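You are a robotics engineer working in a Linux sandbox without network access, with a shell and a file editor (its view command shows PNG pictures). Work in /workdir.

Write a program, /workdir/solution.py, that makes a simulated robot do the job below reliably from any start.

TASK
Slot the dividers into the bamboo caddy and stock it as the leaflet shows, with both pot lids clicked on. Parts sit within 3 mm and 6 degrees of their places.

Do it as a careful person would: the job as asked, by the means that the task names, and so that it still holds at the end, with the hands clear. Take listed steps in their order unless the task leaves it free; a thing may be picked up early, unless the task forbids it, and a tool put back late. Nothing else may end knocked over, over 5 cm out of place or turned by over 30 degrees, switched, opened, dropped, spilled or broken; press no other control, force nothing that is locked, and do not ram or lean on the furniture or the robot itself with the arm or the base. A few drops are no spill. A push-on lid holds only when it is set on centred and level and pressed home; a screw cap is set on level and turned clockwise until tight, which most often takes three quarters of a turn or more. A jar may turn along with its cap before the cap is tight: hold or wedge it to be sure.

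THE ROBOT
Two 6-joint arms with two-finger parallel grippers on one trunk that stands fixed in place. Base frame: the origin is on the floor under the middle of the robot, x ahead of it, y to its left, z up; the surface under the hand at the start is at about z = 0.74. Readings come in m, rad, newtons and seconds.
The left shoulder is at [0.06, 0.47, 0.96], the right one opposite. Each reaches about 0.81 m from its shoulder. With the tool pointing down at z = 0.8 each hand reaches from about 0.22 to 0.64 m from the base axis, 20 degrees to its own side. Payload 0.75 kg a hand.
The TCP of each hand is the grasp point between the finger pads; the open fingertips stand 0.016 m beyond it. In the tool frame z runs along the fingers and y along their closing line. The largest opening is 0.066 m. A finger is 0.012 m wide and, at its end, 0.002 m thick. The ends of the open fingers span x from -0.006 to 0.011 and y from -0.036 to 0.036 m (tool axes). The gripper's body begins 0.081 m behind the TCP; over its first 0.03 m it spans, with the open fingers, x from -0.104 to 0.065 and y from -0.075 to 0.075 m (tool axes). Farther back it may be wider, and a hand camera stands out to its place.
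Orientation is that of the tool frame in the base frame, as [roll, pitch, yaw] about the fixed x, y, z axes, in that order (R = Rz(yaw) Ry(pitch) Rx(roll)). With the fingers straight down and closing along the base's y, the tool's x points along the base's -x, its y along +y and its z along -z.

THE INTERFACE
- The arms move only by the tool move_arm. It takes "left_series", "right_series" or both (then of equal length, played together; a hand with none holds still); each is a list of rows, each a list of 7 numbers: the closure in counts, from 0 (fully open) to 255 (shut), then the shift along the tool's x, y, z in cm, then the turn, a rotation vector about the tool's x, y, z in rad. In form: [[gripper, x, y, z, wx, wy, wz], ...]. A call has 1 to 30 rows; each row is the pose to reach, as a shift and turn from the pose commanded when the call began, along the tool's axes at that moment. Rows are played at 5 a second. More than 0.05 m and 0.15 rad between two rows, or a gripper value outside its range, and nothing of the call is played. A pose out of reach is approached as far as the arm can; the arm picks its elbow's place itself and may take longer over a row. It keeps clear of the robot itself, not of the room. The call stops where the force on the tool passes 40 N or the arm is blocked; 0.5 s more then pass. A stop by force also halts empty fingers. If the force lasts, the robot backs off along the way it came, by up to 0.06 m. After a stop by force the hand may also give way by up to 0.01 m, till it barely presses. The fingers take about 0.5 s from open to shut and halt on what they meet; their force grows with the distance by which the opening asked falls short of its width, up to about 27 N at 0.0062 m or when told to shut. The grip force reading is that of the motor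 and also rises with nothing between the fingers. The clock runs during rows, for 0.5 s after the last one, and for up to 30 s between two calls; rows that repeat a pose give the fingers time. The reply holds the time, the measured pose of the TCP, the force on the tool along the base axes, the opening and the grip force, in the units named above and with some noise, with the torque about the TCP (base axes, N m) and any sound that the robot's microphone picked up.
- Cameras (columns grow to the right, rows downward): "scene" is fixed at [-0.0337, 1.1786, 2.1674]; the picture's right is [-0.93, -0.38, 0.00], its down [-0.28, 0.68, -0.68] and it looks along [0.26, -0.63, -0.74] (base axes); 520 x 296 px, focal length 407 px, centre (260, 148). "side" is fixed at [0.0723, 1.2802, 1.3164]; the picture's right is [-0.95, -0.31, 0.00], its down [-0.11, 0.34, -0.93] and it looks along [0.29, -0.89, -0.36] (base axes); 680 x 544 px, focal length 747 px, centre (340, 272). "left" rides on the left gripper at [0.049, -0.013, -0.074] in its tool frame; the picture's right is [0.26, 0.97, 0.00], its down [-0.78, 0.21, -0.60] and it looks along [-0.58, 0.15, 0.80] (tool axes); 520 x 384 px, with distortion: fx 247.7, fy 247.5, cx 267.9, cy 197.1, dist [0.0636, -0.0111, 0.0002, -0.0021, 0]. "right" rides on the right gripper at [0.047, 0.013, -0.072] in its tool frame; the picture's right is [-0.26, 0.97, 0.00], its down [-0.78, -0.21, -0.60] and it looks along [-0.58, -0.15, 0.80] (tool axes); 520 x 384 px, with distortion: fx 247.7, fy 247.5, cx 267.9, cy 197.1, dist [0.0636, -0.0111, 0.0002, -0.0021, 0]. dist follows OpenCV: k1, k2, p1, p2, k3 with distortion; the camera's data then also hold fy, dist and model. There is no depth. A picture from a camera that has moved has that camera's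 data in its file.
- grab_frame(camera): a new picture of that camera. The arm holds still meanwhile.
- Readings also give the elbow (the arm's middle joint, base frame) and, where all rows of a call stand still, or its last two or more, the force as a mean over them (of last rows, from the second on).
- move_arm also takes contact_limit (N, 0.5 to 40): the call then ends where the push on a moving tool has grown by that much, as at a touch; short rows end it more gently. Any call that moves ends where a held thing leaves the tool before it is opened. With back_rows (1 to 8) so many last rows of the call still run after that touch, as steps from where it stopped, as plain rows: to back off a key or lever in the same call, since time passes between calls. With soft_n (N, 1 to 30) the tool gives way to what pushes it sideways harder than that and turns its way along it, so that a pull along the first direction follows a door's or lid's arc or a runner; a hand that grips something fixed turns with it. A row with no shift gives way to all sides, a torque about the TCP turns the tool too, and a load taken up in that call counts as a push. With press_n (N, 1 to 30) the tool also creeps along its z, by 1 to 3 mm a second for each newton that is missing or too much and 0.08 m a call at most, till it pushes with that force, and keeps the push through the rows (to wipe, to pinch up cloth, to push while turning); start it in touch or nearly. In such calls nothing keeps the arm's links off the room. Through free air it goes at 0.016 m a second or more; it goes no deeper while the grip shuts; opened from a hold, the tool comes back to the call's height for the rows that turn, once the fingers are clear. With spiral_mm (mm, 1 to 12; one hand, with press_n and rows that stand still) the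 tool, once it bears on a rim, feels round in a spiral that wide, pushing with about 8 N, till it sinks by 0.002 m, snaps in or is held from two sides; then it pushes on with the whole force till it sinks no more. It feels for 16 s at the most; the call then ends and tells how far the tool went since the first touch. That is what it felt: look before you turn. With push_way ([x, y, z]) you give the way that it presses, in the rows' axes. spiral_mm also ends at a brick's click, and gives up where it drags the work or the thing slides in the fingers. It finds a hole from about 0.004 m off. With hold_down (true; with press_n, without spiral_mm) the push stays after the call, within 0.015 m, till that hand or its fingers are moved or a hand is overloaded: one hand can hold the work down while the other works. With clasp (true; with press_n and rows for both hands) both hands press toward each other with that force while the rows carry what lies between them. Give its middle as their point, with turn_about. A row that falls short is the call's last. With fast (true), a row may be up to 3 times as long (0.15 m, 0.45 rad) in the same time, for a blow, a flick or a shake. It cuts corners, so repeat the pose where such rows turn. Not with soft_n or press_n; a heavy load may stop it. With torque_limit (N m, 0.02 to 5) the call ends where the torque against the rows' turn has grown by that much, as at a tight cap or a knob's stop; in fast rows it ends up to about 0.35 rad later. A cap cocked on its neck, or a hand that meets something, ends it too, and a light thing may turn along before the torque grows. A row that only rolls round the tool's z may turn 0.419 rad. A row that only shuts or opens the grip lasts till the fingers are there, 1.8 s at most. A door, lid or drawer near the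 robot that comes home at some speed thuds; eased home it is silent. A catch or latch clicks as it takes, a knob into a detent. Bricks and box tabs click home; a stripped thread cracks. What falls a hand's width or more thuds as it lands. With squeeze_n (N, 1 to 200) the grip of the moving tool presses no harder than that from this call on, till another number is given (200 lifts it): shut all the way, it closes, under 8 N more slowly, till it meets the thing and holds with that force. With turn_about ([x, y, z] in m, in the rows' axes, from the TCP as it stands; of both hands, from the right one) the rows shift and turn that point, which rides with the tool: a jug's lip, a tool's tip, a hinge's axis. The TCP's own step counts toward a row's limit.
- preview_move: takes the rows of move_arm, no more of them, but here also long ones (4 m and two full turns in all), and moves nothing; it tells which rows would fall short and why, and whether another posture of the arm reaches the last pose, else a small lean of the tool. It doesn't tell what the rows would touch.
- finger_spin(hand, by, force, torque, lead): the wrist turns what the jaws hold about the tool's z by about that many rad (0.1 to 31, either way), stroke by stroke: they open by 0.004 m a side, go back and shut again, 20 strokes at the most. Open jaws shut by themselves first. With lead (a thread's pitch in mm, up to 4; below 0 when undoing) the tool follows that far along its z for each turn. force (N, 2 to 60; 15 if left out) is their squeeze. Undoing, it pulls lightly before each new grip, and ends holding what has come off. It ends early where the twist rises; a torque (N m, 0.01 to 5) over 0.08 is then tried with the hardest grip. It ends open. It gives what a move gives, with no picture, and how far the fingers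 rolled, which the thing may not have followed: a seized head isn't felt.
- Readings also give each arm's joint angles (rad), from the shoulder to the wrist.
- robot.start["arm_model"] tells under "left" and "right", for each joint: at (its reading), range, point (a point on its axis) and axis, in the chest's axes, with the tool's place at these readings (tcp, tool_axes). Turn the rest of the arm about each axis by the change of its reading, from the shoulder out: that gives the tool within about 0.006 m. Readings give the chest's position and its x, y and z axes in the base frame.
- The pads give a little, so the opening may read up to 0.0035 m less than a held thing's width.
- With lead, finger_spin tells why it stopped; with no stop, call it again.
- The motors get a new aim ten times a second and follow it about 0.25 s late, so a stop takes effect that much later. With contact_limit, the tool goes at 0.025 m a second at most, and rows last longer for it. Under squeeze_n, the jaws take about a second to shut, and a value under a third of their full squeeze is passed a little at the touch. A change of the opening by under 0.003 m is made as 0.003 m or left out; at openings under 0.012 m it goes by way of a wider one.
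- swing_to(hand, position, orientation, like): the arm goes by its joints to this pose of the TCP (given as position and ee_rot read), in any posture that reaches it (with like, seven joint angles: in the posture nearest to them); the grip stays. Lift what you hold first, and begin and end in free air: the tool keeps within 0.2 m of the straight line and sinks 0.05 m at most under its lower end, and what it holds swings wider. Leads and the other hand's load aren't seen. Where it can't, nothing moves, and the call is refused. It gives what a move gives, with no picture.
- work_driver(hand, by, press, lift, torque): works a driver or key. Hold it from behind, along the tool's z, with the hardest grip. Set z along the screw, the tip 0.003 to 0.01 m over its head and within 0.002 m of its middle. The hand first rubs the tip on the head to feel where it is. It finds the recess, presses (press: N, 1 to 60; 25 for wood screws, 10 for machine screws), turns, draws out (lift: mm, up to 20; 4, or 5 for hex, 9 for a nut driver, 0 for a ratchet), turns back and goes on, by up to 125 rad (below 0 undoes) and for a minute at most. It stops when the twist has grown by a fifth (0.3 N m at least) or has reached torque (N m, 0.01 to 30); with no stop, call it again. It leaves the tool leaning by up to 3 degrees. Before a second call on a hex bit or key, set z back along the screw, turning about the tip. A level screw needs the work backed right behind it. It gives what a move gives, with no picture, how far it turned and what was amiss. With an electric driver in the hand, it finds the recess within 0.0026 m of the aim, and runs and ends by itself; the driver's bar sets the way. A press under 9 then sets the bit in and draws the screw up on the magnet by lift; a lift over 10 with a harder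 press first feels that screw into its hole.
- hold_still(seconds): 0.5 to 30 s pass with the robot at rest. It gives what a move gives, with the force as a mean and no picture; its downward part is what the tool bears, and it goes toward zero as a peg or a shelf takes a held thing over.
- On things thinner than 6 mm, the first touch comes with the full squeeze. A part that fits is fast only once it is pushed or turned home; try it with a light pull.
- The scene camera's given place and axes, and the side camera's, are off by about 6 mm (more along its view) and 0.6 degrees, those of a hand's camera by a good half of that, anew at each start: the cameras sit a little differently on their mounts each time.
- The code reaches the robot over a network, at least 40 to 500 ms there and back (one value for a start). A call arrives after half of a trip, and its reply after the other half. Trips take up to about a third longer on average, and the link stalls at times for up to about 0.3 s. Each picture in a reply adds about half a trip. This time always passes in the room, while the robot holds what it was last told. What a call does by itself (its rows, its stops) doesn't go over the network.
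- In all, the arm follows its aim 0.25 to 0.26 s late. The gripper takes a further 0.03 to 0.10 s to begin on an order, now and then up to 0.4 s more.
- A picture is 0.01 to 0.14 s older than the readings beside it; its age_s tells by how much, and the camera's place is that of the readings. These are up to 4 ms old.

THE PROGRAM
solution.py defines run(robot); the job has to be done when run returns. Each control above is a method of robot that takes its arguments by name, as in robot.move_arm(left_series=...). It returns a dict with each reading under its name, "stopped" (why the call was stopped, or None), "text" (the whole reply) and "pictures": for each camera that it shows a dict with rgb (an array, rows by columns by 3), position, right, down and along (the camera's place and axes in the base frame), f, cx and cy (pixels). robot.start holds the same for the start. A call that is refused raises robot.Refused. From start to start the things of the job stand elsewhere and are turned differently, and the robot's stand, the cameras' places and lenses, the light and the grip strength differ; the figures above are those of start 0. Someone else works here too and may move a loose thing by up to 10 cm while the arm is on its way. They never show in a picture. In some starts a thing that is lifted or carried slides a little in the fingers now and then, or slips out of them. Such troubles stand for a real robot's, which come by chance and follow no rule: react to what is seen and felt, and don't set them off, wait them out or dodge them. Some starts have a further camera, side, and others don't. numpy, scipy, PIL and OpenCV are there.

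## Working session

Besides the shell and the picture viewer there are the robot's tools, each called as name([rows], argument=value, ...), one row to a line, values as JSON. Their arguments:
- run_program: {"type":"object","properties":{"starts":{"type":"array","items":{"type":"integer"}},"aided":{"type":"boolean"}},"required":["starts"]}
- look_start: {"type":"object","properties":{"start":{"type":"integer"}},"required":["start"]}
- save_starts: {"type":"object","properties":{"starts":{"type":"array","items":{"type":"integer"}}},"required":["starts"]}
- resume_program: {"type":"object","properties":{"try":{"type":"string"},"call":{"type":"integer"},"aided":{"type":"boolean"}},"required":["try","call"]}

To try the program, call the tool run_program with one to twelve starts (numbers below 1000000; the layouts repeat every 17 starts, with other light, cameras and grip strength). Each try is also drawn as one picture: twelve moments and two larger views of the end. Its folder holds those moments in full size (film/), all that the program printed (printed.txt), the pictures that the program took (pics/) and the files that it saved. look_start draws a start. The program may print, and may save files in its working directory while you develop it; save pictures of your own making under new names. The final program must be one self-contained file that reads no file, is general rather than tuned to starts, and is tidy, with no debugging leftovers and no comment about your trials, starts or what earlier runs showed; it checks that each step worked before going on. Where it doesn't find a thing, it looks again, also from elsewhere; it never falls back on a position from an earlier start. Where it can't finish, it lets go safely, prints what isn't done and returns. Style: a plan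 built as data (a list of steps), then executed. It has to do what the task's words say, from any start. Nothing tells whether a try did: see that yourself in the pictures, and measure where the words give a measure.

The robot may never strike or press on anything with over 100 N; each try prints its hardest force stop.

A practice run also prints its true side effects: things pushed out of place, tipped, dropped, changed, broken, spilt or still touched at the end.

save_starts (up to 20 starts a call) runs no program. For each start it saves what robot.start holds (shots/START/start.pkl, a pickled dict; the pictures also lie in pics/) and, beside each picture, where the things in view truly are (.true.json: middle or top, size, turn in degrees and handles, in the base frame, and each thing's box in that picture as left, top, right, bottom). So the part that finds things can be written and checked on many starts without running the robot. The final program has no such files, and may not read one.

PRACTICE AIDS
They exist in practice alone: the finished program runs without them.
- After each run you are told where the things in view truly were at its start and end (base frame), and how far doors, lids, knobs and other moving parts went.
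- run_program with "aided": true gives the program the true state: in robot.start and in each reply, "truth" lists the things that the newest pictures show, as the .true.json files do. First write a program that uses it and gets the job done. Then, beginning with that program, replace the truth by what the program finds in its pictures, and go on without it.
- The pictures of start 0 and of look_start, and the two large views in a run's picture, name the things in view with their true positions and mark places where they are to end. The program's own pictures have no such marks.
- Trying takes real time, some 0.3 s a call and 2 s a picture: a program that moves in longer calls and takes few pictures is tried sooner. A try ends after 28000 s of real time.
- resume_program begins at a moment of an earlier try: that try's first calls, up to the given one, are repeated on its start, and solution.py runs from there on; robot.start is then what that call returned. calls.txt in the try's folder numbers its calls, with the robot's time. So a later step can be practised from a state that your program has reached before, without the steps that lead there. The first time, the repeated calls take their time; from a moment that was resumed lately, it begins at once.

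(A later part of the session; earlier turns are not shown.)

```bash
cd /workdir && cat src/d_search.py
```

```text
# ---------------------------------------------------------- finding things

ON_TABLE = spread(4, 0.2, 0.05, 4)
SEATED = spread(2.5, 1, 0.1, 3)
IN_REST = np.array([2 * MM, 0.4 * MM, 0.2 * MM, 2 * DEG, 0.1 * DEG, 0.3 * DEG])
YAW_PERIOD = {"box": 90, "divider": 180, "rest": 180, "caddy": 180}


def coverage(world, view, height):
    """How well a picture shows each cell of the level grid at a height."""
    camera = world.camera(view)
    clear = view.framed.copy()
    for blind in [view.hand] + view.blinds:
        clear &= ~view.outline(blind.shape, inverse(camera) @ world.pose(blind, view), margin=4)
    away = np.dstack([GRID_X, GRID_Y, np.full(GRID_X.shape, height)]) - camera[:3, 3]
    return view.from_above(clear, camera, height) * (away @ camera[:3, Z] > 0.03) * np.minimum(0.25 / length(away), 1) ** 3


def colour_layers(world, colour, views, heights):
    """For each cell of the level grid at each height, how far the pictures agree that it has the colour."""
    layers = np.zeros((2,) + GRID_X.shape + (len(heights),), np.float32)
    for view in views:
        likeness = view.likeness(colour)
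        for level, height in enumerate(TABLE_Z + heights):
            weight = coverage(world, view, height)
            layers[..., level] += (view.from_above(likeness, world.camera(view), height) - 0.4) * weight, weight
    return layers[0] / (layers[1] + 0.03)


def rim_scores(world, shape, views):
    """For each cell of the level grid, how clearly the pictures show a pot's round rim about it."""
    height, lines, weights = TABLE_Z + RIM * MM, 0, 0.03
    for view in views:
        laid = view.from_above(tones(view.rgb)[..., 0], world.camera(view), height, fine=3)
        slope = cv2.Scharr(laid, -1, 1, 0) + 1j * cv2.Scharr(laid, -1, 0, 1)
        line = (slope ** 2 / (np.abs(slope) ** 2 + 1)).reshape(len(GRID_X), 3, -1, 3).mean((1, 3))
        weight = coverage(world, view, height)
        lines, weights = lines + line * weight, weights + weight
    steps = np.arange(-7, 8) * GRID
    spoke = steps + 1j * steps[:, None]
    ring = np.exp(-0.5 * ((np.abs(spoke) - shape.high[X] + MM) / (2 * MM)) ** 2)
    ring = ring / ring.sum() * np.exp(2j * np.angle(spoke))
    return sum(cv2.filter2D(part(lines / weights), -1, part(ring)) for part in (np.real, np.imag))


def stencil(world, thing, heights, yaw):
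    """Weights that count a thing's cross sections for it and the band round them against it."""
    parts = world.riders(thing) if thing.kind == "rest" else []
    cells = int(max(part.shape.radius for part in parts + [thing]) / GRID) + 6
    steps = np.arange(-cells, cells + 1) * GRID
    points = np.stack(np.meshgrid(steps, steps, heights), -1) @ about(Z, yaw)[:3, :3]
    gap = np.min([thing.shape.distance(points)] + [p.shape.distance(place(inverse(p.base), points)) for p in parts], 0)
    if thing.kind == "caddy":
        gap = (np.abs(points[..., :2]) - thing.shape.high[:2]).max(-1)
    inside, band = np.clip(0.5 - gap / GRID, 0, 1), (gap > 4 * MM) & (gap < 16 * MM)
    if thing.kind == "leaflet":
        beside, behind = np.abs(points[..., X]) - thing.shape.high[X], points[..., Y] - thing.shape.low[Y]
        inside = (beside < 0) * (behind > 0) * np.exp(-behind / 0.15)
        band = ((np.abs(behind - 0.01) < 0.03) & (beside < 0.05) & (inside == 0)) * np.where(beside > 0, 2, 1)
    return (inside / inside.sum() - band / band.sum()).astype(np.float32)


def shape_scores(world, thing, views):
    """For each cell of the level grid, how well a thing's colour fills its shape there, and at which yaw."""
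    top = 0.042 if thing.kind == "rest" and world.riders(thing) else min(thing.shape.height, 0.09)
    heights = top * np.array([0.2, 0.45, 0.7, 0.92])
    yaws = np.arange(0, YAW_PERIOD.get(thing.kind, 1), 4 if thing.shape.radius > 0.05 else 10) * DEG
    if thing.kind == "leaflet":
        heights, yaws = np.zeros(1), np.arange(-130, -50, 3) * DEG
    layers, scores = colour_layers(world, thing.colour, views, heights), []
    for yaw in yaws:
        weights = stencil(world, thing, heights, yaw)
        rim = len(weights) // 2
        scores.append(cv2.matchTemplate(np.pad(layers, ((rim, rim), (rim, rim), (0, 0))), weights, cv2.TM_CCORR))
    return np.max(scores, 0), yaws[np.argmax(scores, 0)]


def candidates(world, thing, views, around=None, reach=np.inf):
    """Free poses on the table at which the pictures may show a thing, the best first."""
    if thing.colour == "black":
        scores, yaws = rim_scores(world, thing.shape, views), np.zeros(GRID_X.shape)
    else:
        scores, yaws = shape_scores(world, thing, views)
    cells = np.dstack([GRID_X, GRID_Y, np.full(GRID_X.shape, TABLE_Z)])
    free = length(cells[..., :2] - (0 if around is None else around[:2])) < reach
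    free &= GRID_X > (0.55 if thing.kind == "leaflet" else 0.17)
    for other in world.found():
        if other.carrier is None:
            free &= (np.abs(place(inverse(world.pose(other)), cells)[..., :2]) > other.shape.high[:2] + 0.008).any(-1)
    for _ in range(4):
        cell = np.unravel_index((scores * free).argmax(), scores.shape)
        if scores[cell] * free[cell] < 0.08:
            return
        yield on_table(GRID_X[cell], GRID_Y[cell], yaws[cell])
        free &= length(cells - cells[cell]) > 0.025


def unexplained(world, colour, view, points):
    """How much more a picture looks like a colour at some points than like what is known there, and how well it sees them."""
    camera, pixels = world.camera(view), np.stack(np.meshgrid(*[np.arange(0, n, 2) for n in view.size]), -1)
    depth, known = Edges.render(view.rays(pixels.reshape(-1, 2)), world.scene(view), camera[Z, :3])
    seen = tones(cv2.GaussianBlur(view.rgb, (0, 0), 0.8)[::2, ::2])
    likeness = []
    for expected in (tones(0.85 * np.array(COLOURS[colour])), tones(known).reshape(seen.shape)):
        brighter = seen[..., 0] - expected[..., 0]
        likeness.append(np.exp(-0.2 * (hue_gap(seen, expected, 0.025) + (brighter / np.where(brighter > 0, 0.17, 0.3)) ** 2)))
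    depth = np.minimum(depth, 9).reshape(seen.shape[:2]) * view.framed[::2, ::2]
    points = place(inverse(camera), points)
    image = view.sample(np.dstack([likeness[0] - likeness[1], depth]), view.project(points) / 2)
    return image[..., 0], (image[..., 1] > np.maximum(points[..., Z] - 2 * MM, 0.03)) / length(points) ** 2


def fallen_poses(world, thing, views, around):
    """Poses of any attitude near a spot, at which a thing covers most of what is unexplained; the best first."""
    size, corner = (101, 101, 36), np.array([around[X] - 50 * GRID, around[Y] - 50 * GRID, TABLE_Z - 2 * GRID])
    cells = corner + GRID * np.column_stack(combinations(*map(np.arange, size))).reshape(size[0], -1, 3)
    signs, weights = np.moveaxis([unexplained(world, thing.colour, view, cells) for view in views], 1, 0)
    volume = ((signs * weights).sum(0) - 1) / (weights.sum(0) + 8)
    volume[cells[..., Z] < TABLE_Z - MM] = -1
    volume, cells, points = volume.reshape(size), cells.reshape(-1, 3), thing.shape.skin(thing.shape.radius / 6) - thing.shape.middle

    def worth(poses):
        spots = (place(poses, points) - corner) / GRID
        return map_coordinates(volume, np.moveaxis(spots, -1, 0), order=1, cval=-0.3).mean(-1) - poses[..., Z, 3]

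    chance = np.random.default_rng(0)
    odds = np.maximum(gaussian_filter(volume, 1.5).ravel(), 1e-3) ** 4
    poses = frame(chance.choice(cells, 8000, p=odds / odds.sum()), Rotation.random(8000, chance).as_rotvec())
    poses = poses[np.argsort(-worth(poses))[:60]]
    for stride in np.geomspace(8 * MM, 0.5 * MM, 40):
        steps = stride * chance.normal(size=(30, len(poses), 6)) / np.append(np.ones(3), turning_radii(points))
        tried = np.concatenate([[poses], poses @ nudge(steps * (chance.random(steps.shape) < 0.5))])
        poses = tried[worth(tried).argmax(0), np.arange(len(poses))]
    order = np.argsort(-worth(poses))
    return poses[order] @ frame(-thing.shape.middle), worth(poses)[order] + poses[order, Z, 3], volume


def turning_radii(points):
    """How far some points lie from each axis."""
    return np.sqrt((points ** 2).mean(0).sum() - (points ** 2).mean(0))


def guess(world, thing, views):
    """Take the best candidate for a large thing as it is."""
    thing.base = None
    for pose in itertools.islice(candidates(world, thing, views), 1):
        world.put(thing, pose, ON_TABLE)


def clearest(world, things, views):
    """The pictures that show some things, those first that show most of them from nearest."""
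    def worth(view):
        share = np.mean([world.shows(view, thing, thing.shape.points[::3])[1].mean() for thing in things])
        return share / length(world.camera(view)[:3, 3] - world.pose(things[0])[:3, 3])
    worths = np.array([worth(view) for view in views])
    return [views[i] for i in np.argsort(-worths) if worths[i] > 0.25]


def confirm(world, thing, views, pose, doubt, carrier=None):
    """Believe that a thing, with whatever it carries, is about at a pose, if the pictures' edges bear that out."""
    before = world.state.copy(), world.cov.copy()
    if thing.last is not None:
        period = YAW_PERIOD.get(thing.kind, 1) * DEG
        pose = pose @ about(Z, period * np.round((yaw_of(thing.last) - yaw_of(pose)) / period))
    world.put(thing, pose, doubt, carrier)
    group = [thing] + world.riders(thing)
    supports = [np.mean(list(world.measure(view, group).values()) or [0]) for view in clearest(world, group, views)[:5]]
    if len(supports) >= 2 and np.median(supports) > 0.5:
        return True
    thing.base, thing.carrier = None, None
    world.state, world.cov = before
    return False


def identify(world, thing, views, around=None, reach=np.inf):
    """Find a thing on the table: the first candidate that is confirmed."""
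    return any(confirm(world, thing, views, pose, ON_TABLE) for pose in candidates(world, thing, views, around, reach))


def calibrate(world, caddy, views):
    """Learn both arms' errors from pictures of the caddy; the second pass starts from the first one's result."""
    fresh = world.cov.copy()
    for doubt in (spread(15, 0.3, 0.05, 4), spread(8, 0.3, 0.05, 2)):
        world.cov = fresh.copy()
        world.put(caddy, world.pose(caddy), doubt)
        supports = {side: [0] for side in SIDES}
        for view in clearest(world, [caddy], views):
            supports[view.side].append(world.measure(view, [caddy]).get(caddy, 0))
    return all(np.sum(np.array(own) > 0.6) >= 3 for own in supports.values())


def surface_tones(world, thing, points, normals, views):
    """The tones that each picture shows at points on a thing's surface, and how well it sees them."""
    seen, weights = [], []
    for view in views:
        pixels, visible = world.shows(view, thing, points)
        away = (inverse(world.pose(thing, view)) @ world.camera(view))[:3, 3] - points
        seen.append(tones(view.sample(view.rgb, pixels[None])[0]))
        weights.append(visible * np.maximum((unit(away) * normals).sum(1) - 0.15, 0) / length(away))
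    return np.array(seen), np.array(weights)


def plate_ahead(world, caddy, views):
    """Evidence that the caddy's dark plate, not plain bamboo, is on its -y side; below zero for +y."""
    x, side, z = combinations(np.arange(-30, 31, 6), (-1, 1), (20, 24, 30, 34))
    points = np.column_stack([x, 58.5 * side, z]) * MM
    seen, weights = surface_tones(world, caddy, points, np.outer(side, (0, 1, 0)), views)
    plate_like = np.clip((0.3 - seen[..., 2] - seen[..., 1] / 2) / 0.25, -1, 1)
    return (weights * plate_like * -side).sum() / len(points)


def print_azimuth(world, thing, views):
    """Where the print is on a bottle or pot, as an angle round its own axis; None if no picture shows it."""
    angles = np.arange(180) * 2 * DEG
    half, heights = (60 * DEG, (26, 34, 46, 54)) if thing.kind == "bottle" else (42 * DEG, (42, 44, 46, 30, 33, 36))
    angle, z = combinations(angles, np.array(heights) * MM)
    normals = np.column_stack([np.cos(angle), np.sin(angle), 0 * z])
    seen, weights = surface_tones(world, thing, normals * thing.shape.high[X] + np.outer(z, (0, 0, 1)), normals, views)
    seen, weights = seen.reshape(len(views), 180, -1, 3), weights.reshape(len(views), 180, -1) ** 4
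    if thing.kind == "bottle":
        body, label = tones(np.array([COLOURS[thing.colour], COLOURS["white"]]))[:, 1:]
        inked = np.clip((seen[..., 1:] - body) @ (label - body) / length(label - body) ** 2, 0, 1)
        inked, weights = (inked * weights).sum((0, 2)), weights.sum((0, 2))
    else:
        darker = seen[..., 3:, 0].mean(-1) - seen[..., :3, 0].mean(-1)
        inked = np.clip(darker / 0.12 if thing.colour == "white" else -darker / 0.25, -0.5, 1.5)
        inked, weights = (inked * weights.min(-1)).sum(0), weights.min(-1).sum(0)
    vote = (inked - 0.5 * weights) / (weights + 0.3)
    scores = (np.abs(wrap(angles[:, None] - angles)) <= half) @ vote
    return angles[scores.argmax()] if scores.max() > 3 else None
```

```bash
cd /workdir && cat src/e_arm.py src/f_planning.py src/g_plan.py
```

```text
# -------------------------------------------------------------------- arms

STIFFNESS = np.array([43, 265, 227, 10.4, 37.5, 10.4])  # N m for each rad
DROOP = np.array([0, 0.3, 0.45, 0, 0, 0]) * DEG
FRICTION = np.array([0.15, 0.2, 0.48, 0.19, 0.22, 0.15]) * DEG
LOAD_FRICTION = np.array([0, 2.15, 0, 0, 0, 0]) * DEG   # for each metre of reach
LANDING = np.array([0.07, 0.07, 0.15, 0.17, 0.17, 0.17]) * DEG  # the scatter of where a joint comes to rest
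LEARNING = np.array([0.35, 0.6, 0.35, 0.3, 0.3, 0.3])
SMALLEST_MOVE = 0.015 * DEG
JOINT_CHOICES = np.array(list(itertools.product((0, 1), repeat=6)))[1:]
LIFTING_JOINT = 1
ROUGHLY = spread(1, 1.5, 1, 1)
FULL_OPENING = 66 * MM
PRESS_STEP = 3  # N


class Trouble(Exception):
    """Something went wrong that calls for another look and another try."""


def jacobian(side, joints, held):
    """How a frame that rides with the tool shifts and turns with each joint, in its own axes."""
    poses = forward(side, joints + 1e-4 * np.eye(7, 6)) @ held
    return step_of(inverse(poses[6]) @ poses[:6]).T / 1e-4


def sparing_move(slopes, offset):
    """A move that makes up for an offset of the joints. A joint at rest stays put, so few joints land best."""
    moves = -np.linalg.pinv(slopes * JOINT_CHOICES[:, None]) @ slopes @ offset * JOINT_CHOICES
    left_over = length((offset + moves) @ slopes.T)
    return moves[(6 * left_over ** 2 + JOINT_CHOICES @ length(slopes.T * LANDING[:, None]) ** 2).argmin()]


def densified(side, path, shift, turn):
    """A path of joint angles after its first point, in steps that move the tool so far at most."""
    rows = []
    for start, end in zip(path, path[1:]):
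        tools = forward(side, np.linspace(start, end, 9))
        steps = step_of(inverse(tools[:-1]) @ tools[1:])
        count = 8 * max(length(steps[:, :3]).max() / shift, length(steps[:, 3:]).max() / turn)
        rows += list(np.linspace(start, end, int(count) + 2)[1:])
    return np.array(rows)


class Arm:
    """One arm. It aims past its joints' droop and friction, and learns both as it moves."""

    def __init__(self, robot, side, world):
        self.robot, self.side, self.world = robot, side, world
        self.counts, self.way, self.learnt, self.biases = 0, np.zeros(6), np.zeros((2, 6)), [np.zeros(6)]
        self.snaps = 0
        self.read(robot.start)
        self.mount = inverse(self.reading) @ camera_pose(robot.start["pictures"][side])
        self.aim, self.anchored = self.joints - self.lag(self.joints, self.way), False

    def read(self, reply):
        turn = Rotation.from_euler("xyz", reply[f"{self.side}_ee_rot"]).as_rotvec()
        self.reading = frame(reply[f"{self.side}_position"], turn)
        self.joints = self.world.joints[self.side] = backward(self.side, self.reading @ nudge(np.median(self.biases, 0)))
        self.opening = self.world.openings[self.side] = reply[f"{self.side}_gripper_width"]
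        self.lift = reply[f"{self.side}_contact_force"][Z]

    def call(self, control, **arguments):
        """Use one of the robot's controls, and listen for a snap."""
        try:
            reply = getattr(self.robot, control)(**arguments)
        except self.robot.Refused as refusal:
            raise Trouble(f"the {self.side} arm refused: {refusal}") from refusal
        self.snaps += "snap" in reply["text"] or "click" in reply["text"]
        return reply

    def picture(self):
        """A new view. The camera's place in it is the finest reading of the hand, so the others are matched to it."""
        picture = self.call("grab_frame", camera=self.side)["pictures"][self.side]
        view = View(self.side, picture, self.mount, self.opening, self.world.blinds(self.side))
        self.biases.append(step_of(inverse(self.reading) @ forward(self.side, view.joints)))
        self.joints = self.world.joints[self.side] = view.joints
        return view

    def anchor(self):
        """Rows count from the last aim; in free air this makes sure of what that aim is."""
        tool = forward(self.side, self.aim)
        self.read(self.call("swing_to", hand=self.side, position=tool[:3, 3].tolist(),
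                            orientation=Rotation.from_matrix(tool[:3, :3]).as_euler("xyz").tolist(),
                            like=np.insert(self.aim, 2, 0).tolist()))
        self.anchored = True

    def lag(self, joints, way):
        """How far the joints rest from their aim, having last turned one way or the other."""
        loaded = LOAD_FRICTION * length((forward(self.side, joints)[:3, 3] - shoulder_of(self.side))[:2])
        return DROOP + loaded - way * (FRICTION + loaded) + np.where(way > 0, *self.learnt)

    def play(self, aims, **options):
        """Send aims for the joints as rows, and wait for the arm to rest."""
        aims = [*densified(self.side, [self.aim, *aims], 0.046, 0.14), aims[-1], aims[-1]]
        while aims:
            part, aims = aims[:20], aims[20:]
            rows = step_of(inverse(forward(self.side, self.aim)) @ forward(self.side, np.array(part))) * np.repeat([100, 1], 3)
            reply = self.call("move_arm", **{f"{self.side}_series": [[self.counts, *row] for row in rows.tolist()]}, **options)
            self.read(reply)
            self.aim = part[-1]
            if reply["stopped"]:
                self.aim, self.way, self.anchored = self.joints, np.zeros(6), False
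                raise Trouble(f"the {self.side} arm was stopped: {reply['stopped']}")

    def follow(self, path, pace, learn=True):
        """Move the joints through a path, by about pace metres a row; a joint with no way to go is left alone."""
        aims, reached, aim, moved = [], self.joints, self.aim, np.zeros(6, bool)
        for joints in densified(self.side, [self.joints, *path], pace, 3 * pace):
            moving = np.abs(joints - reached) > SMALLEST_MOVE
            self.way = np.where(moving, np.sign(joints - reached), self.way)
            aim = np.where(moving, joints - self.lag(joints, self.way), aim)
            reached, moved = np.where(moving, joints, reached), moved | moving
            aims.append(aim)
        self.play(aims)
        miss = np.clip(self.joints - reached, -DEG, DEG)
        self.learnt += learn * LEARNING * moved * miss * [self.way > 0, self.way < 0]

    def reach(self, pose, held, limits=ROUGHLY, pace=5 * MM, learn=True):
        """Take a frame that rides with the tool straight to a pose; limits tell what matters. Gives its miss."""
        here = self.world.tool(self.side) @ held
        step = step_of(inverse(here) @ pose)
        shares = np.linspace(0, 1, int(length(step[:3]) / 0.02) + 2)[1:, None]
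        path = self.world.joints_for(self.side, here @ nudge(shares * step) @ inverse(held))
        move = sparing_move(jacobian(self.side, path[-1], held) / limits[:, None], self.joints - path[-1])
        self.follow(np.where(move != 0, path + shares * (self.joints + move - path[-1]), self.joints), pace, learn)
        return step_of(inverse(pose) @ self.world.tool(self.side) @ held)

    def trim(self, pose, held, limits, hover=0.0):
        """Inch an upright frame that rides with the tool onto a pose, or to where a dip by hover takes it there."""
        exact = self.world.joints_for(self.side, pose @ inverse(held))
        slopes = jacobian(self.side, exact, held)
        if hover:
            exact[LIFTING_JOINT] += hover / slopes[Z, LIFTING_JOINT]
            swerve = slopes[:, LIFTING_JOINT] / slopes[Z, LIFTING_JOINT] * (np.arange(6) != Z)
            slopes -= np.outer(swerve, slopes[Z])
        slopes /= limits[:, None]
        for tries in range(14):
            if length(slopes @ (self.joints - exact)) < 1.1 + 0.05 * tries:
                return
            self.follow([self.joints + sparing_move(slopes, self.joints - exact)], 1.5 * MM)

    def dip(self, depth, held):
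        """Lower an upright frame that rides with the tool, by the shoulder alone."""
        turn = -depth / jacobian(self.side, self.joints, held)[Z, LIFTING_JOINT]
        self.follow([self.joints + turn * np.eye(6)[LIFTING_JOINT]], 2 * MM, learn=False)

    def press(self, held, force):
        """Push an upright frame straight down, up to a force or till something snaps, and ease off again."""
        aim, joints, snaps = self.aim, self.joints, self.snaps
        slopes = jacobian(self.side, joints, held)
        for _ in range(20):
            drift = slopes @ (self.joints - joints) * (np.arange(6) != Z)
            self.play([self.aim - PRESS_STEP * slopes[Z] / STIFFNESS - 0.5 * np.linalg.solve(slopes, drift)])
            if self.snaps > snaps or self.lift > force:
                break
        self.play([aim])

    def set_fingers(self, opening, squeeze=200):
        self.counts = int(round(255 * np.clip(1 - opening / FULL_OPENING, 0, 1)))
        self.play([self.aim] * 3, squeeze_n=squeeze)

# ---------------------------------------------------------------- planning

@dataclass(frozen=True)
class Grip:
    """How a kind of thing is held; lengths are in mm."""
    width: float
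    squeeze: float   # N
    headings: int    # how many ways round the fingers can take it
    depths: tuple    # of the fingertips under the thing's top, the best first
    offsets: tuple = (0,)  # of the fingertips from the thing's middle
    drops: tuple = (0,)    # how far it may slide down its compartment where the fingers have no room to follow
    skews: tuple = (0,)    # degrees by which the fingers may be off square, to fetch it nearer


KNOB = Grip(16, 200, 24, (13.5,))
GRIPS = {"divider": Grip(5, 200, 2, (13, 10), (-24, 24)), "bottle": Grip(23, 15, 24, (16.5,)),
         "box": Grip(40, 7, 4, (13, 10, 7.5), (0, -9, 9), (0, 9, 18), (0, -14, 14, -28, 28)),
         "pot": Grip(40, 12, 24, (14, 10), drops=(0, 9, 18)), "lid": KNOB, "closed pot": KNOB}
TILTS = np.array([0, 12, 22, 30, 37, 44, 50, 56]) * DEG
FINGERTIP = np.array([(-6, 0, 16), (9, 0, 16)]) * MM
FREE_VIEW = np.array([0, -0.35])  # the way from a camera to the middle of what the fingers leave free
RISE = 0.1
ROOMY = 0.04
DETOUR = 2
PICK_PLAY, RELEASE_PLAY = 10 * MM, 4 * MM


def hand_points(opening):
    points = fingers(round(opening / MM)).skin(4 * MM)
    points = points[(points[:, Z] > -0.02) | (np.arange(len(points)) % 4 == 0)]
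    return np.concatenate([points, HAND_BODY.skin(16 * MM)])


def obstacles(world, side):
    """What a hand has to keep clear of."""
    return [thing for thing in world.found() if thing.carrier != side] + world.blinds(side)


def clearance(world, poses, points, things):
    """For each pose of some points, how far they keep from the table and some things, up to ROOMY."""
    spots = place(poses, points)
    gaps = np.minimum(spots[..., Z].min(-1) - TABLE_Z, ROOMY)
    owners, spots = np.repeat(np.arange(len(poses)), len(points)), spots.reshape(-1, 3)
    for thing in things:
        pose = world.pose(thing)
        corners = place(pose, thing.shape.corners)
        near = np.flatnonzero(spots[:, Z] < corners[:, Z].max() + ROOMY)
        for axis in (X, Y):
            own = spots[near, axis]
            near = near[(own > corners[:, axis].min() - ROOMY) & (own < corners[:, axis].max() + ROOMY)]
        np.minimum.at(gaps, owners[near], thing.shape.distance(place(inverse(pose), spots[near])))
    return gaps


def strain(joints):
    """What a posture costs: more with a nearly straight elbow or wrist, endless beyond the joints' range."""
    straight = np.maximum((60, 32) - joints[..., [2, 4]] / DEG, 0) / 17
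    return np.where(((joints > JOINT_LOW) & (joints < JOINT_HIGH)).all(-1), (straight ** 2).sum(-1), np.inf)


def grasps(thing):
    """Tool poses in a thing's frame, by heading and manner, and what each manner costs. The fingers close level."""
    grip = GRIPS[thing.kind]
    heading, tilt, spin, depth, offset = combinations(turns_of(thing), TILTS, (0, np.pi),
                                                      np.array(grip.depths) * MM, np.array(grip.offsets) * MM)
    turn = tool_turn(0, tilt, spin)
    over_tip = -place(turn, FINGERTIP)[..., Z].min(-1)
    holds = (about(Z, heading) @ along(X, offset - (over_tip - depth / 2) * np.tan(tilt))
             @ along(Z, thing.shape.height - depth + over_tip) @ turn)
    cost = (tilt / (35 * DEG)) ** 2 + (depth.max() - depth) / (5 * MM) + np.abs(offset) / (30 * MM)
    return holds.reshape(grip.headings, -1, 4, 4), cost.reshape(grip.headings, -1)


def width_across(thing, hold):
    """How wide a thing is between the fingers, for a tool pose in its frame."""
    return GRIPS[thing.kind].width * MM * (1 if thing.kind in ROUND else np.abs(hold[:2, Y]).sum())


def squared_up(thing, hold, opening):
    """A tool pose in a thing's frame, as it is once the pads have centred it and, by the opening, lie flat on it."""
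    closing = unit(hold[:3, Y] * (1, 1, 0))
    if thing.kind not in ROUND and opening < (GRIPS[thing.kind].width + 1.5) * MM:
        closing = np.round(closing)
    spot = hold[:3, 3]
    return frame(spot - closing * (closing @ spot), np.cross(hold[:3, Y], closing)) @ frame(-spot) @ hold


def neighbours(world, side, thing):
    """What stands round a thing that a hand takes or puts down."""
    return [other for other in world.found() + world.blinds(side)[:1] if other not in [thing] + world.riders(thing)]


def effort(world, side, tools, opening, thing):
    """What it costs a hand to come straight down to each of some poses, and its joints there."""
    joints = world.joints_for(side, tools)
    above = world.joints_for(side, along(Z, RISE) @ tools)
    cost = (strain(joints) + strain(above)) / 2
    cost[np.abs(above - joints).max(-1) > 1] = np.inf
    possible = np.isfinite(cost)
    gap = clearance(world, tools[possible], hand_points(opening), neighbours(world, side, thing)) / MM
    cost[possible] += np.where(gap > 0, (np.maximum(7 - gap, 0) / 3.5) ** 2 + (20 - np.minimum(gap, 20)) / 40, np.inf)
    return cost, joints


def leaving(world, side, tools, thing):
    """What it costs a hand to let go of a thing at each of some poses, its joints there, and the drop that this takes."""
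    grip = GRIPS[thing.kind]
    drops = np.array(grip.drops) * MM
    costs, joints = effort(world, side, along(Z, drops) @ tools[..., None, :, :], grip.width * MM + RELEASE_PLAY, thing)
    costs += drops / (7 * MM)
    return costs.min(-1), joints[..., 0, :], drops[costs.argmin(-1)]


def picks(world, thing, pose):
    """For each hand, the cost and the joints of each grasp of a thing that stands at a pose."""
    holds, awkward = grasps(thing)
    ways = {side: effort(world, side, pose @ holds, GRIPS[thing.kind].width * MM + PICK_PLAY, thing) for side in SIDES}
    return {side: (cost + awkward / 2, joints) for side, (cost, joints) in ways.items()}


def puts(world, thing, pose):
    """For each hand, the cost and the joints of each grasp with which it may leave a thing at a pose."""
    holds, awkward = grasps(thing)
    ways = {side: leaving(world, side, pose @ holds, thing) for side in SIDES}
    return {side: (cost + awkward / 2, joints) for side, (cost, joints, _) in ways.items()}


def cheapest(ways):
    return min(cost.min() for cost, _ in ways.values())


@dataclass
class Transfer:
    """One pick and place: the thing ends at its target, turned about its own axis by turn."""
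    cost: float
    side: str = None
    grasp: np.ndarray = None
    turn: float = 0.0
    stopover: tuple = None   # carrier and pose in it, where the thing can't go straight to its place


def turns_of(thing):
    return np.arange(GRIPS[thing.kind].headings) * 2 * np.pi / GRIPS[thing.kind].headings


def transfers(thing, picking, putting):
    """The best pair of a pick and a put, for each turn at the target that the thing's symmetry allows."""
    holds, _ = grasps(thing)
    best = [Transfer(np.inf)] * len(holds)
    for side, (k, turn) in itertools.product(SIDES, enumerate(turns_of(thing))):
        (first, start), (last, end) = picking[side], (np.roll(part, -k, 0) for part in putting[side])
        lean = lean_of(forward(side, (start + end) / 2) @ inverse(holds))
        cost = first + last + 0.1 * np.abs(end - start).max(-1) + np.where(lean < 25 * DEG, (lean / (20 * DEG)) ** 2, np.inf)
        pick = np.unravel_index(cost.argmin(), cost.shape)
        if cost[pick] < best[k].cost:
            best[k] = Transfer(cost[pick], side, holds[pick], turn)
    return best


def stopovers(world, thing):
    """Free places to put a thing down on its way, as carrier and pose in it: slots of the rests, or the table."""
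    if thing.kind == "divider":
        slots = [(rest, frame((0, y * MM, REST_FLOOR * MM))) for rest in world.found() if rest.kind == "rest"
                 for y in ((0,) if rest.shape is LONG_REST else (-REST_PITCH, 0, REST_PITCH))]
        return [(rest, slot) for rest, slot in slots if (rest is not thing.carrier)
                and all(length((other.base - slot)[:3, 3]) > 0.02 for other in world.riders(rest))]
    x, y = combinations(np.arange(0.24, 0.6, 0.01), np.arange(-0.45, 0.45, 0.01))
    on_top = (np.column_stack([x, y, np.ones(len(x))]) @ world.table.T).max(1) < -0.02
    x, y = x[on_top], y[on_top]
    spots = np.column_stack([x, y, np.full(len(x), TABLE_Z + 8 * MM)])
    room = np.min([other.shape.distance(place(inverse(world.pose(other)), spots))
                   for other in world.found() if other is not thing], 0)
    far = np.hypot(x - SHOULDER[X], np.abs(y) + SHOULDER[Y]) - 2 * np.minimum(room, 0.06) + (room < 0.034)
    places = []
    while len(places) < 8 and far.min(initial=1) < 1:
        best = far.argmin()
        places.append(best)
        far += length(spots - spots[best]) < 0.05
    return [(None, on_table(x[i], y[i], yaw * DEG)) for i in places for yaw in ((0, 30, 60) if thing.kind == "box" else (0,))]


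def plan_transfer(world, thing, target, facing):
    """The first pick and place of the best way to a target; facing is the cost of ending turned."""
    skews = {skew * DEG: picks(world, thing, world.pose(thing) @ about(Z, skew * DEG)) for skew in GRIPS[thing.kind].skews}
    skew = min(skews, key=lambda skew: cheapest(skews[skew]) + (2 * DETOUR + abs(skew) / (14 * DEG) if skew else 0))
    picking, putting = skews[skew], puts(world, thing, target)
    direct = transfers(thing, picking, putting)
    turned = facing * (np.arange(len(direct)) > 0)
    costs = np.array([way.cost for way in direct]) + turned + (np.inf if skew else 0)
    best, least = direct[costs.argmin()], costs.min()
    for carrier, spot in stopovers(world, thing):
        if least <= DETOUR + 1.5 * (cheapest(picking) + cheapest(putting)) + 0.5:
            break
        pose = world.place_on(carrier, spot)
        onward = np.array([way.cost for way in transfers(thing, picks(world, thing, pose), putting)])
        for k, way in enumerate(transfers(thing, picking, puts(world, thing, pose)) if DETOUR + onward.min() < least else ()):
            cost = DETOUR + way.cost + (np.roll(onward, k) + turned).min()
            if cost < least:
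                best, least, way.stopover = way, cost, (carrier, spot)
    if not np.isfinite(least):
        raise Trouble(f"no hand can bring the {thing.name} to its place")
    best.grasp, best.turn = about(Z, skew) @ best.grasp, best.turn - skew
    return best


def release_cost(world, thing, poses):
    """What it costs to put a thing down at each of some poses, held as it is, and the drops."""
    costs, joints, drops = leaving(world, thing.carrier, poses @ inverse(world.local(thing)), thing)
    return costs + np.abs(joints - world.joints[thing.carrier]).max(-1), drops


def release_opening(world, thing, least):
    """The opening that leaves the fingers as far from a held thing as from its neighbours."""
    side, openings = thing.carrier, least + np.arange(RELEASE_PLAY, 0.018, 2 * MM)
    gaps = [clearance(world, world.tool(side)[None], hand_points(opening), neighbours(world, side, thing))[0]
            for opening in openings]
    return openings[np.minimum(gaps, (openings - least) / 2).argmax()]


def plan_release(world, thing):
    """The easiest free place for a thing that is in a hand, as carrier and pose in it."""
    places = [(carrier, spot @ about(Z, turn)) for carrier, spot in stopovers(world, thing) for turn in turns_of(thing)]
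    costs = release_cost(world, thing, np.array([world.place_on(*where) for where in places]))[0] if places else [np.inf]
    if not np.isfinite(np.min(costs)):
        raise Trouble(f"there is nowhere to put the {thing.name} down")
    return places[np.argmin(costs)]


def raised(world, side, joints, points, height):
    """Joints on the way straight up till the points are above a height; the wrist draws in where it has to."""
    tool = world.tool(side, joints)
    rise = max(0, height - place(tool, points)[:, Z].min())
    tools = along(Z, np.linspace(0, rise, 2 + int(rise / 0.02))) @ tool
    wrists = tools[:, :3, 3] - HAND * tools[:, :3, Z] - shoulder_of(side)
    limit = np.sqrt(max(0.592, length(wrists[0]) + 5 * MM) ** 2 - wrists[:, Z] ** 2)
    tools[:, :2, 3] -= unit(wrists[:, :2]) * np.maximum(length(wrists[:, :2]) - limit, 0)[:, None]
    return world.joints_for(side, tools)[1:] if rise else joints[None]


def route(world, side, goal, points):
    """A path of joint angles that goes up, across and down, high enough to clear everything."""
    start, best = world.joints[side], (-np.inf, None)
    far = length(np.diff(world.tool(side, np.array([start, goal]))[:, :3, 3], axis=0)[0]) + 0.1 * length(goal - start)
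    wary = far > 0.12 or len(world.found()) < len(world.things)
    for height in (0, 0.82, 0.86, 0.89, 0.92, 0.96, 1.0)[2 * int(wary):]:
        up, down = (raised(world, side, end, points, height) for end in (start, goal))
        across = world.tool(side, np.linspace(up[-1], down[-1], 4 + int(far / 0.015)))
        gap = clearance(world, across, points, obstacles(world, side)).min()
        best = max(best, (gap, [*up, *down[::-1], goal]), key=lambda option: option[0])
        if gap > min(0.03, 0.008 + 0.1 * far):
            break
    return best[1]


def sight(world, spots, eyes, things):
    """For each of some eyes, the share of some spots that none of the things hides."""
    seen = np.ones((len(spots), len(eyes)), bool)
    for thing in things:
        back = inverse(world.pose(thing))
        for own, spot in zip(seen, place(back, spots)):
            own &= thing.shape.cast(spot, place(back, eyes) - spot)[0] > 1
    return seen.mean(0)


def viewpoint(world, arm, spots, distance, azimuth, pitch, lowest=0.0):
    """Joints from which an arm's camera sees some spots past its fingers, about from a given way; or None."""
    heading, tilt, spin, farther = combinations(np.arange(12) * 30 * DEG, np.array([0, 15, 30, 45]) * DEG,
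                                                np.arange(24) * 15 * DEG, (1, 1.15, 1.3, 1.5))
    tools = tool_turn(heading, tilt, spin)
    cameras = tools @ arm.mount
    rays = cameras[:, :3, :3] @ unit(np.append(FREE_VIEW, 1))
    eyes = spots.mean(0) - distance * farther[:, None] * rays
    tools[:, :3, 3] = eyes - cameras[:, :3, 3]
    joints = world.joints_for(arm.side, tools)
    wanted = np.array([np.sin(pitch) * np.cos(azimuth), np.sin(pitch) * np.sin(azimuth), -np.cos(pitch)])
    cost = (length(rays - wanted) + 0.7 * farther + 0.3 * tilt + 0.05 * np.abs(joints - arm.joints).max(1)
            + 0.02 * strain(joints))
    wrists_apart = SIDES[arm.side] * (tools - world.tool(OTHER[arm.side]))[:, Y] @ (0, 0, -HAND, 1)
    cost[(tools[:, X, 3] < 0.17) | (length((tools[:, :3, 3] - shoulder_of(arm.side))[:, :2]) < 0.17)
         | (wrists_apart < 0.2)] = np.inf
    things, points = obstacles(world, arm.side), hand_points(FULL_OPENING)
    possible = np.flatnonzero(np.isfinite(cost))
    ahead = (spots - eyes[:, None]) @ cameras[:, :3, :3]
    framed = (np.abs(ahead[..., :2] / ahead[..., Z:] - FREE_VIEW) < (0.85, 0.33)).all(-1)
    cost[possible] -= 2 * sight(world, spots, eyes[possible], things) + 2 * framed[possible].mean(1)
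    for batch in np.array_split(np.argsort(cost)[:1200], 12):
        hand = place(tools[batch], points)
        good = (np.isfinite(cost[batch]) & (hand[..., Z].min(1) > lowest)
                & (clearance(world, tools[batch], points, things) > 0.025))
        if not any(thing.kind == "leaflet" for thing in world.found()):
            good &= (hand[..., X] - 0.6 * (hand[..., Z] - TABLE_Z)).max(1) < 0.55
        if good.any():
            return joints[batch[good.argmax()]]
    return None

# ----------------------------------------------------------------- the job

@dataclass(frozen=True)
class Step:
    """Put a part (any one whose name begins so) at x, y, z in mm and a yaw in degrees on its base, within so many mm."""
    part: str
    base: str
    place: tuple
    within: float = field(default=2, compare=False)

    @property
    def seat(self):
        return frame(np.array(self.place[:3]) * MM, (0, 0, self.place[3] * DEG))


def cell(column, row):
    """A compartment, counted from the left as seen from the plate."""
    return (column - 2.5) * PITCH, {"front": -0.5, "back": 0.5}[row] * PITCH, FLOOR, 0


TOLERANCE, LOOSELY = 3, 6
PLAN = [
    Step("long divider", "caddy", (0, 0, FLOOR, 0)),
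    Step("short divider", "caddy", (-PITCH, 0, FLOOR, 90)),
    Step("short divider", "caddy", (0, 0, FLOOR, 90)),
    Step("short divider", "caddy", (PITCH, 0, FLOOR, 90)),
    Step("shampoo", "caddy", cell(1, "back")),
    Step("conditioner", "caddy", cell(2, "back")),
    Step("shower gel", "caddy", cell(3, "back")),
    Step("lotion", "caddy", cell(4, "back")),
    Step("shower cap box", "caddy", cell(2, "front")),
    Step("bath cube box", "caddy", cell(3, "front")),
    Step("swab pot", "caddy", cell(1, "front"), within=LOOSELY),
    Step("pad pot", "caddy", cell(4, "front"), within=LOOSELY),
    # Pressing a lid home shifts its pot, so each pot is centred by the knob afterwards.
    Step("lid", "swab pot", (0, 0, RIM - PLUG, 0)),
    Step("swab pot", "caddy", cell(1, "front")),
    Step("lid", "pad pot", (0, 0, RIM - PLUG, 0)),
    Step("pad pot", "caddy", cell(4, "front")),
]
```

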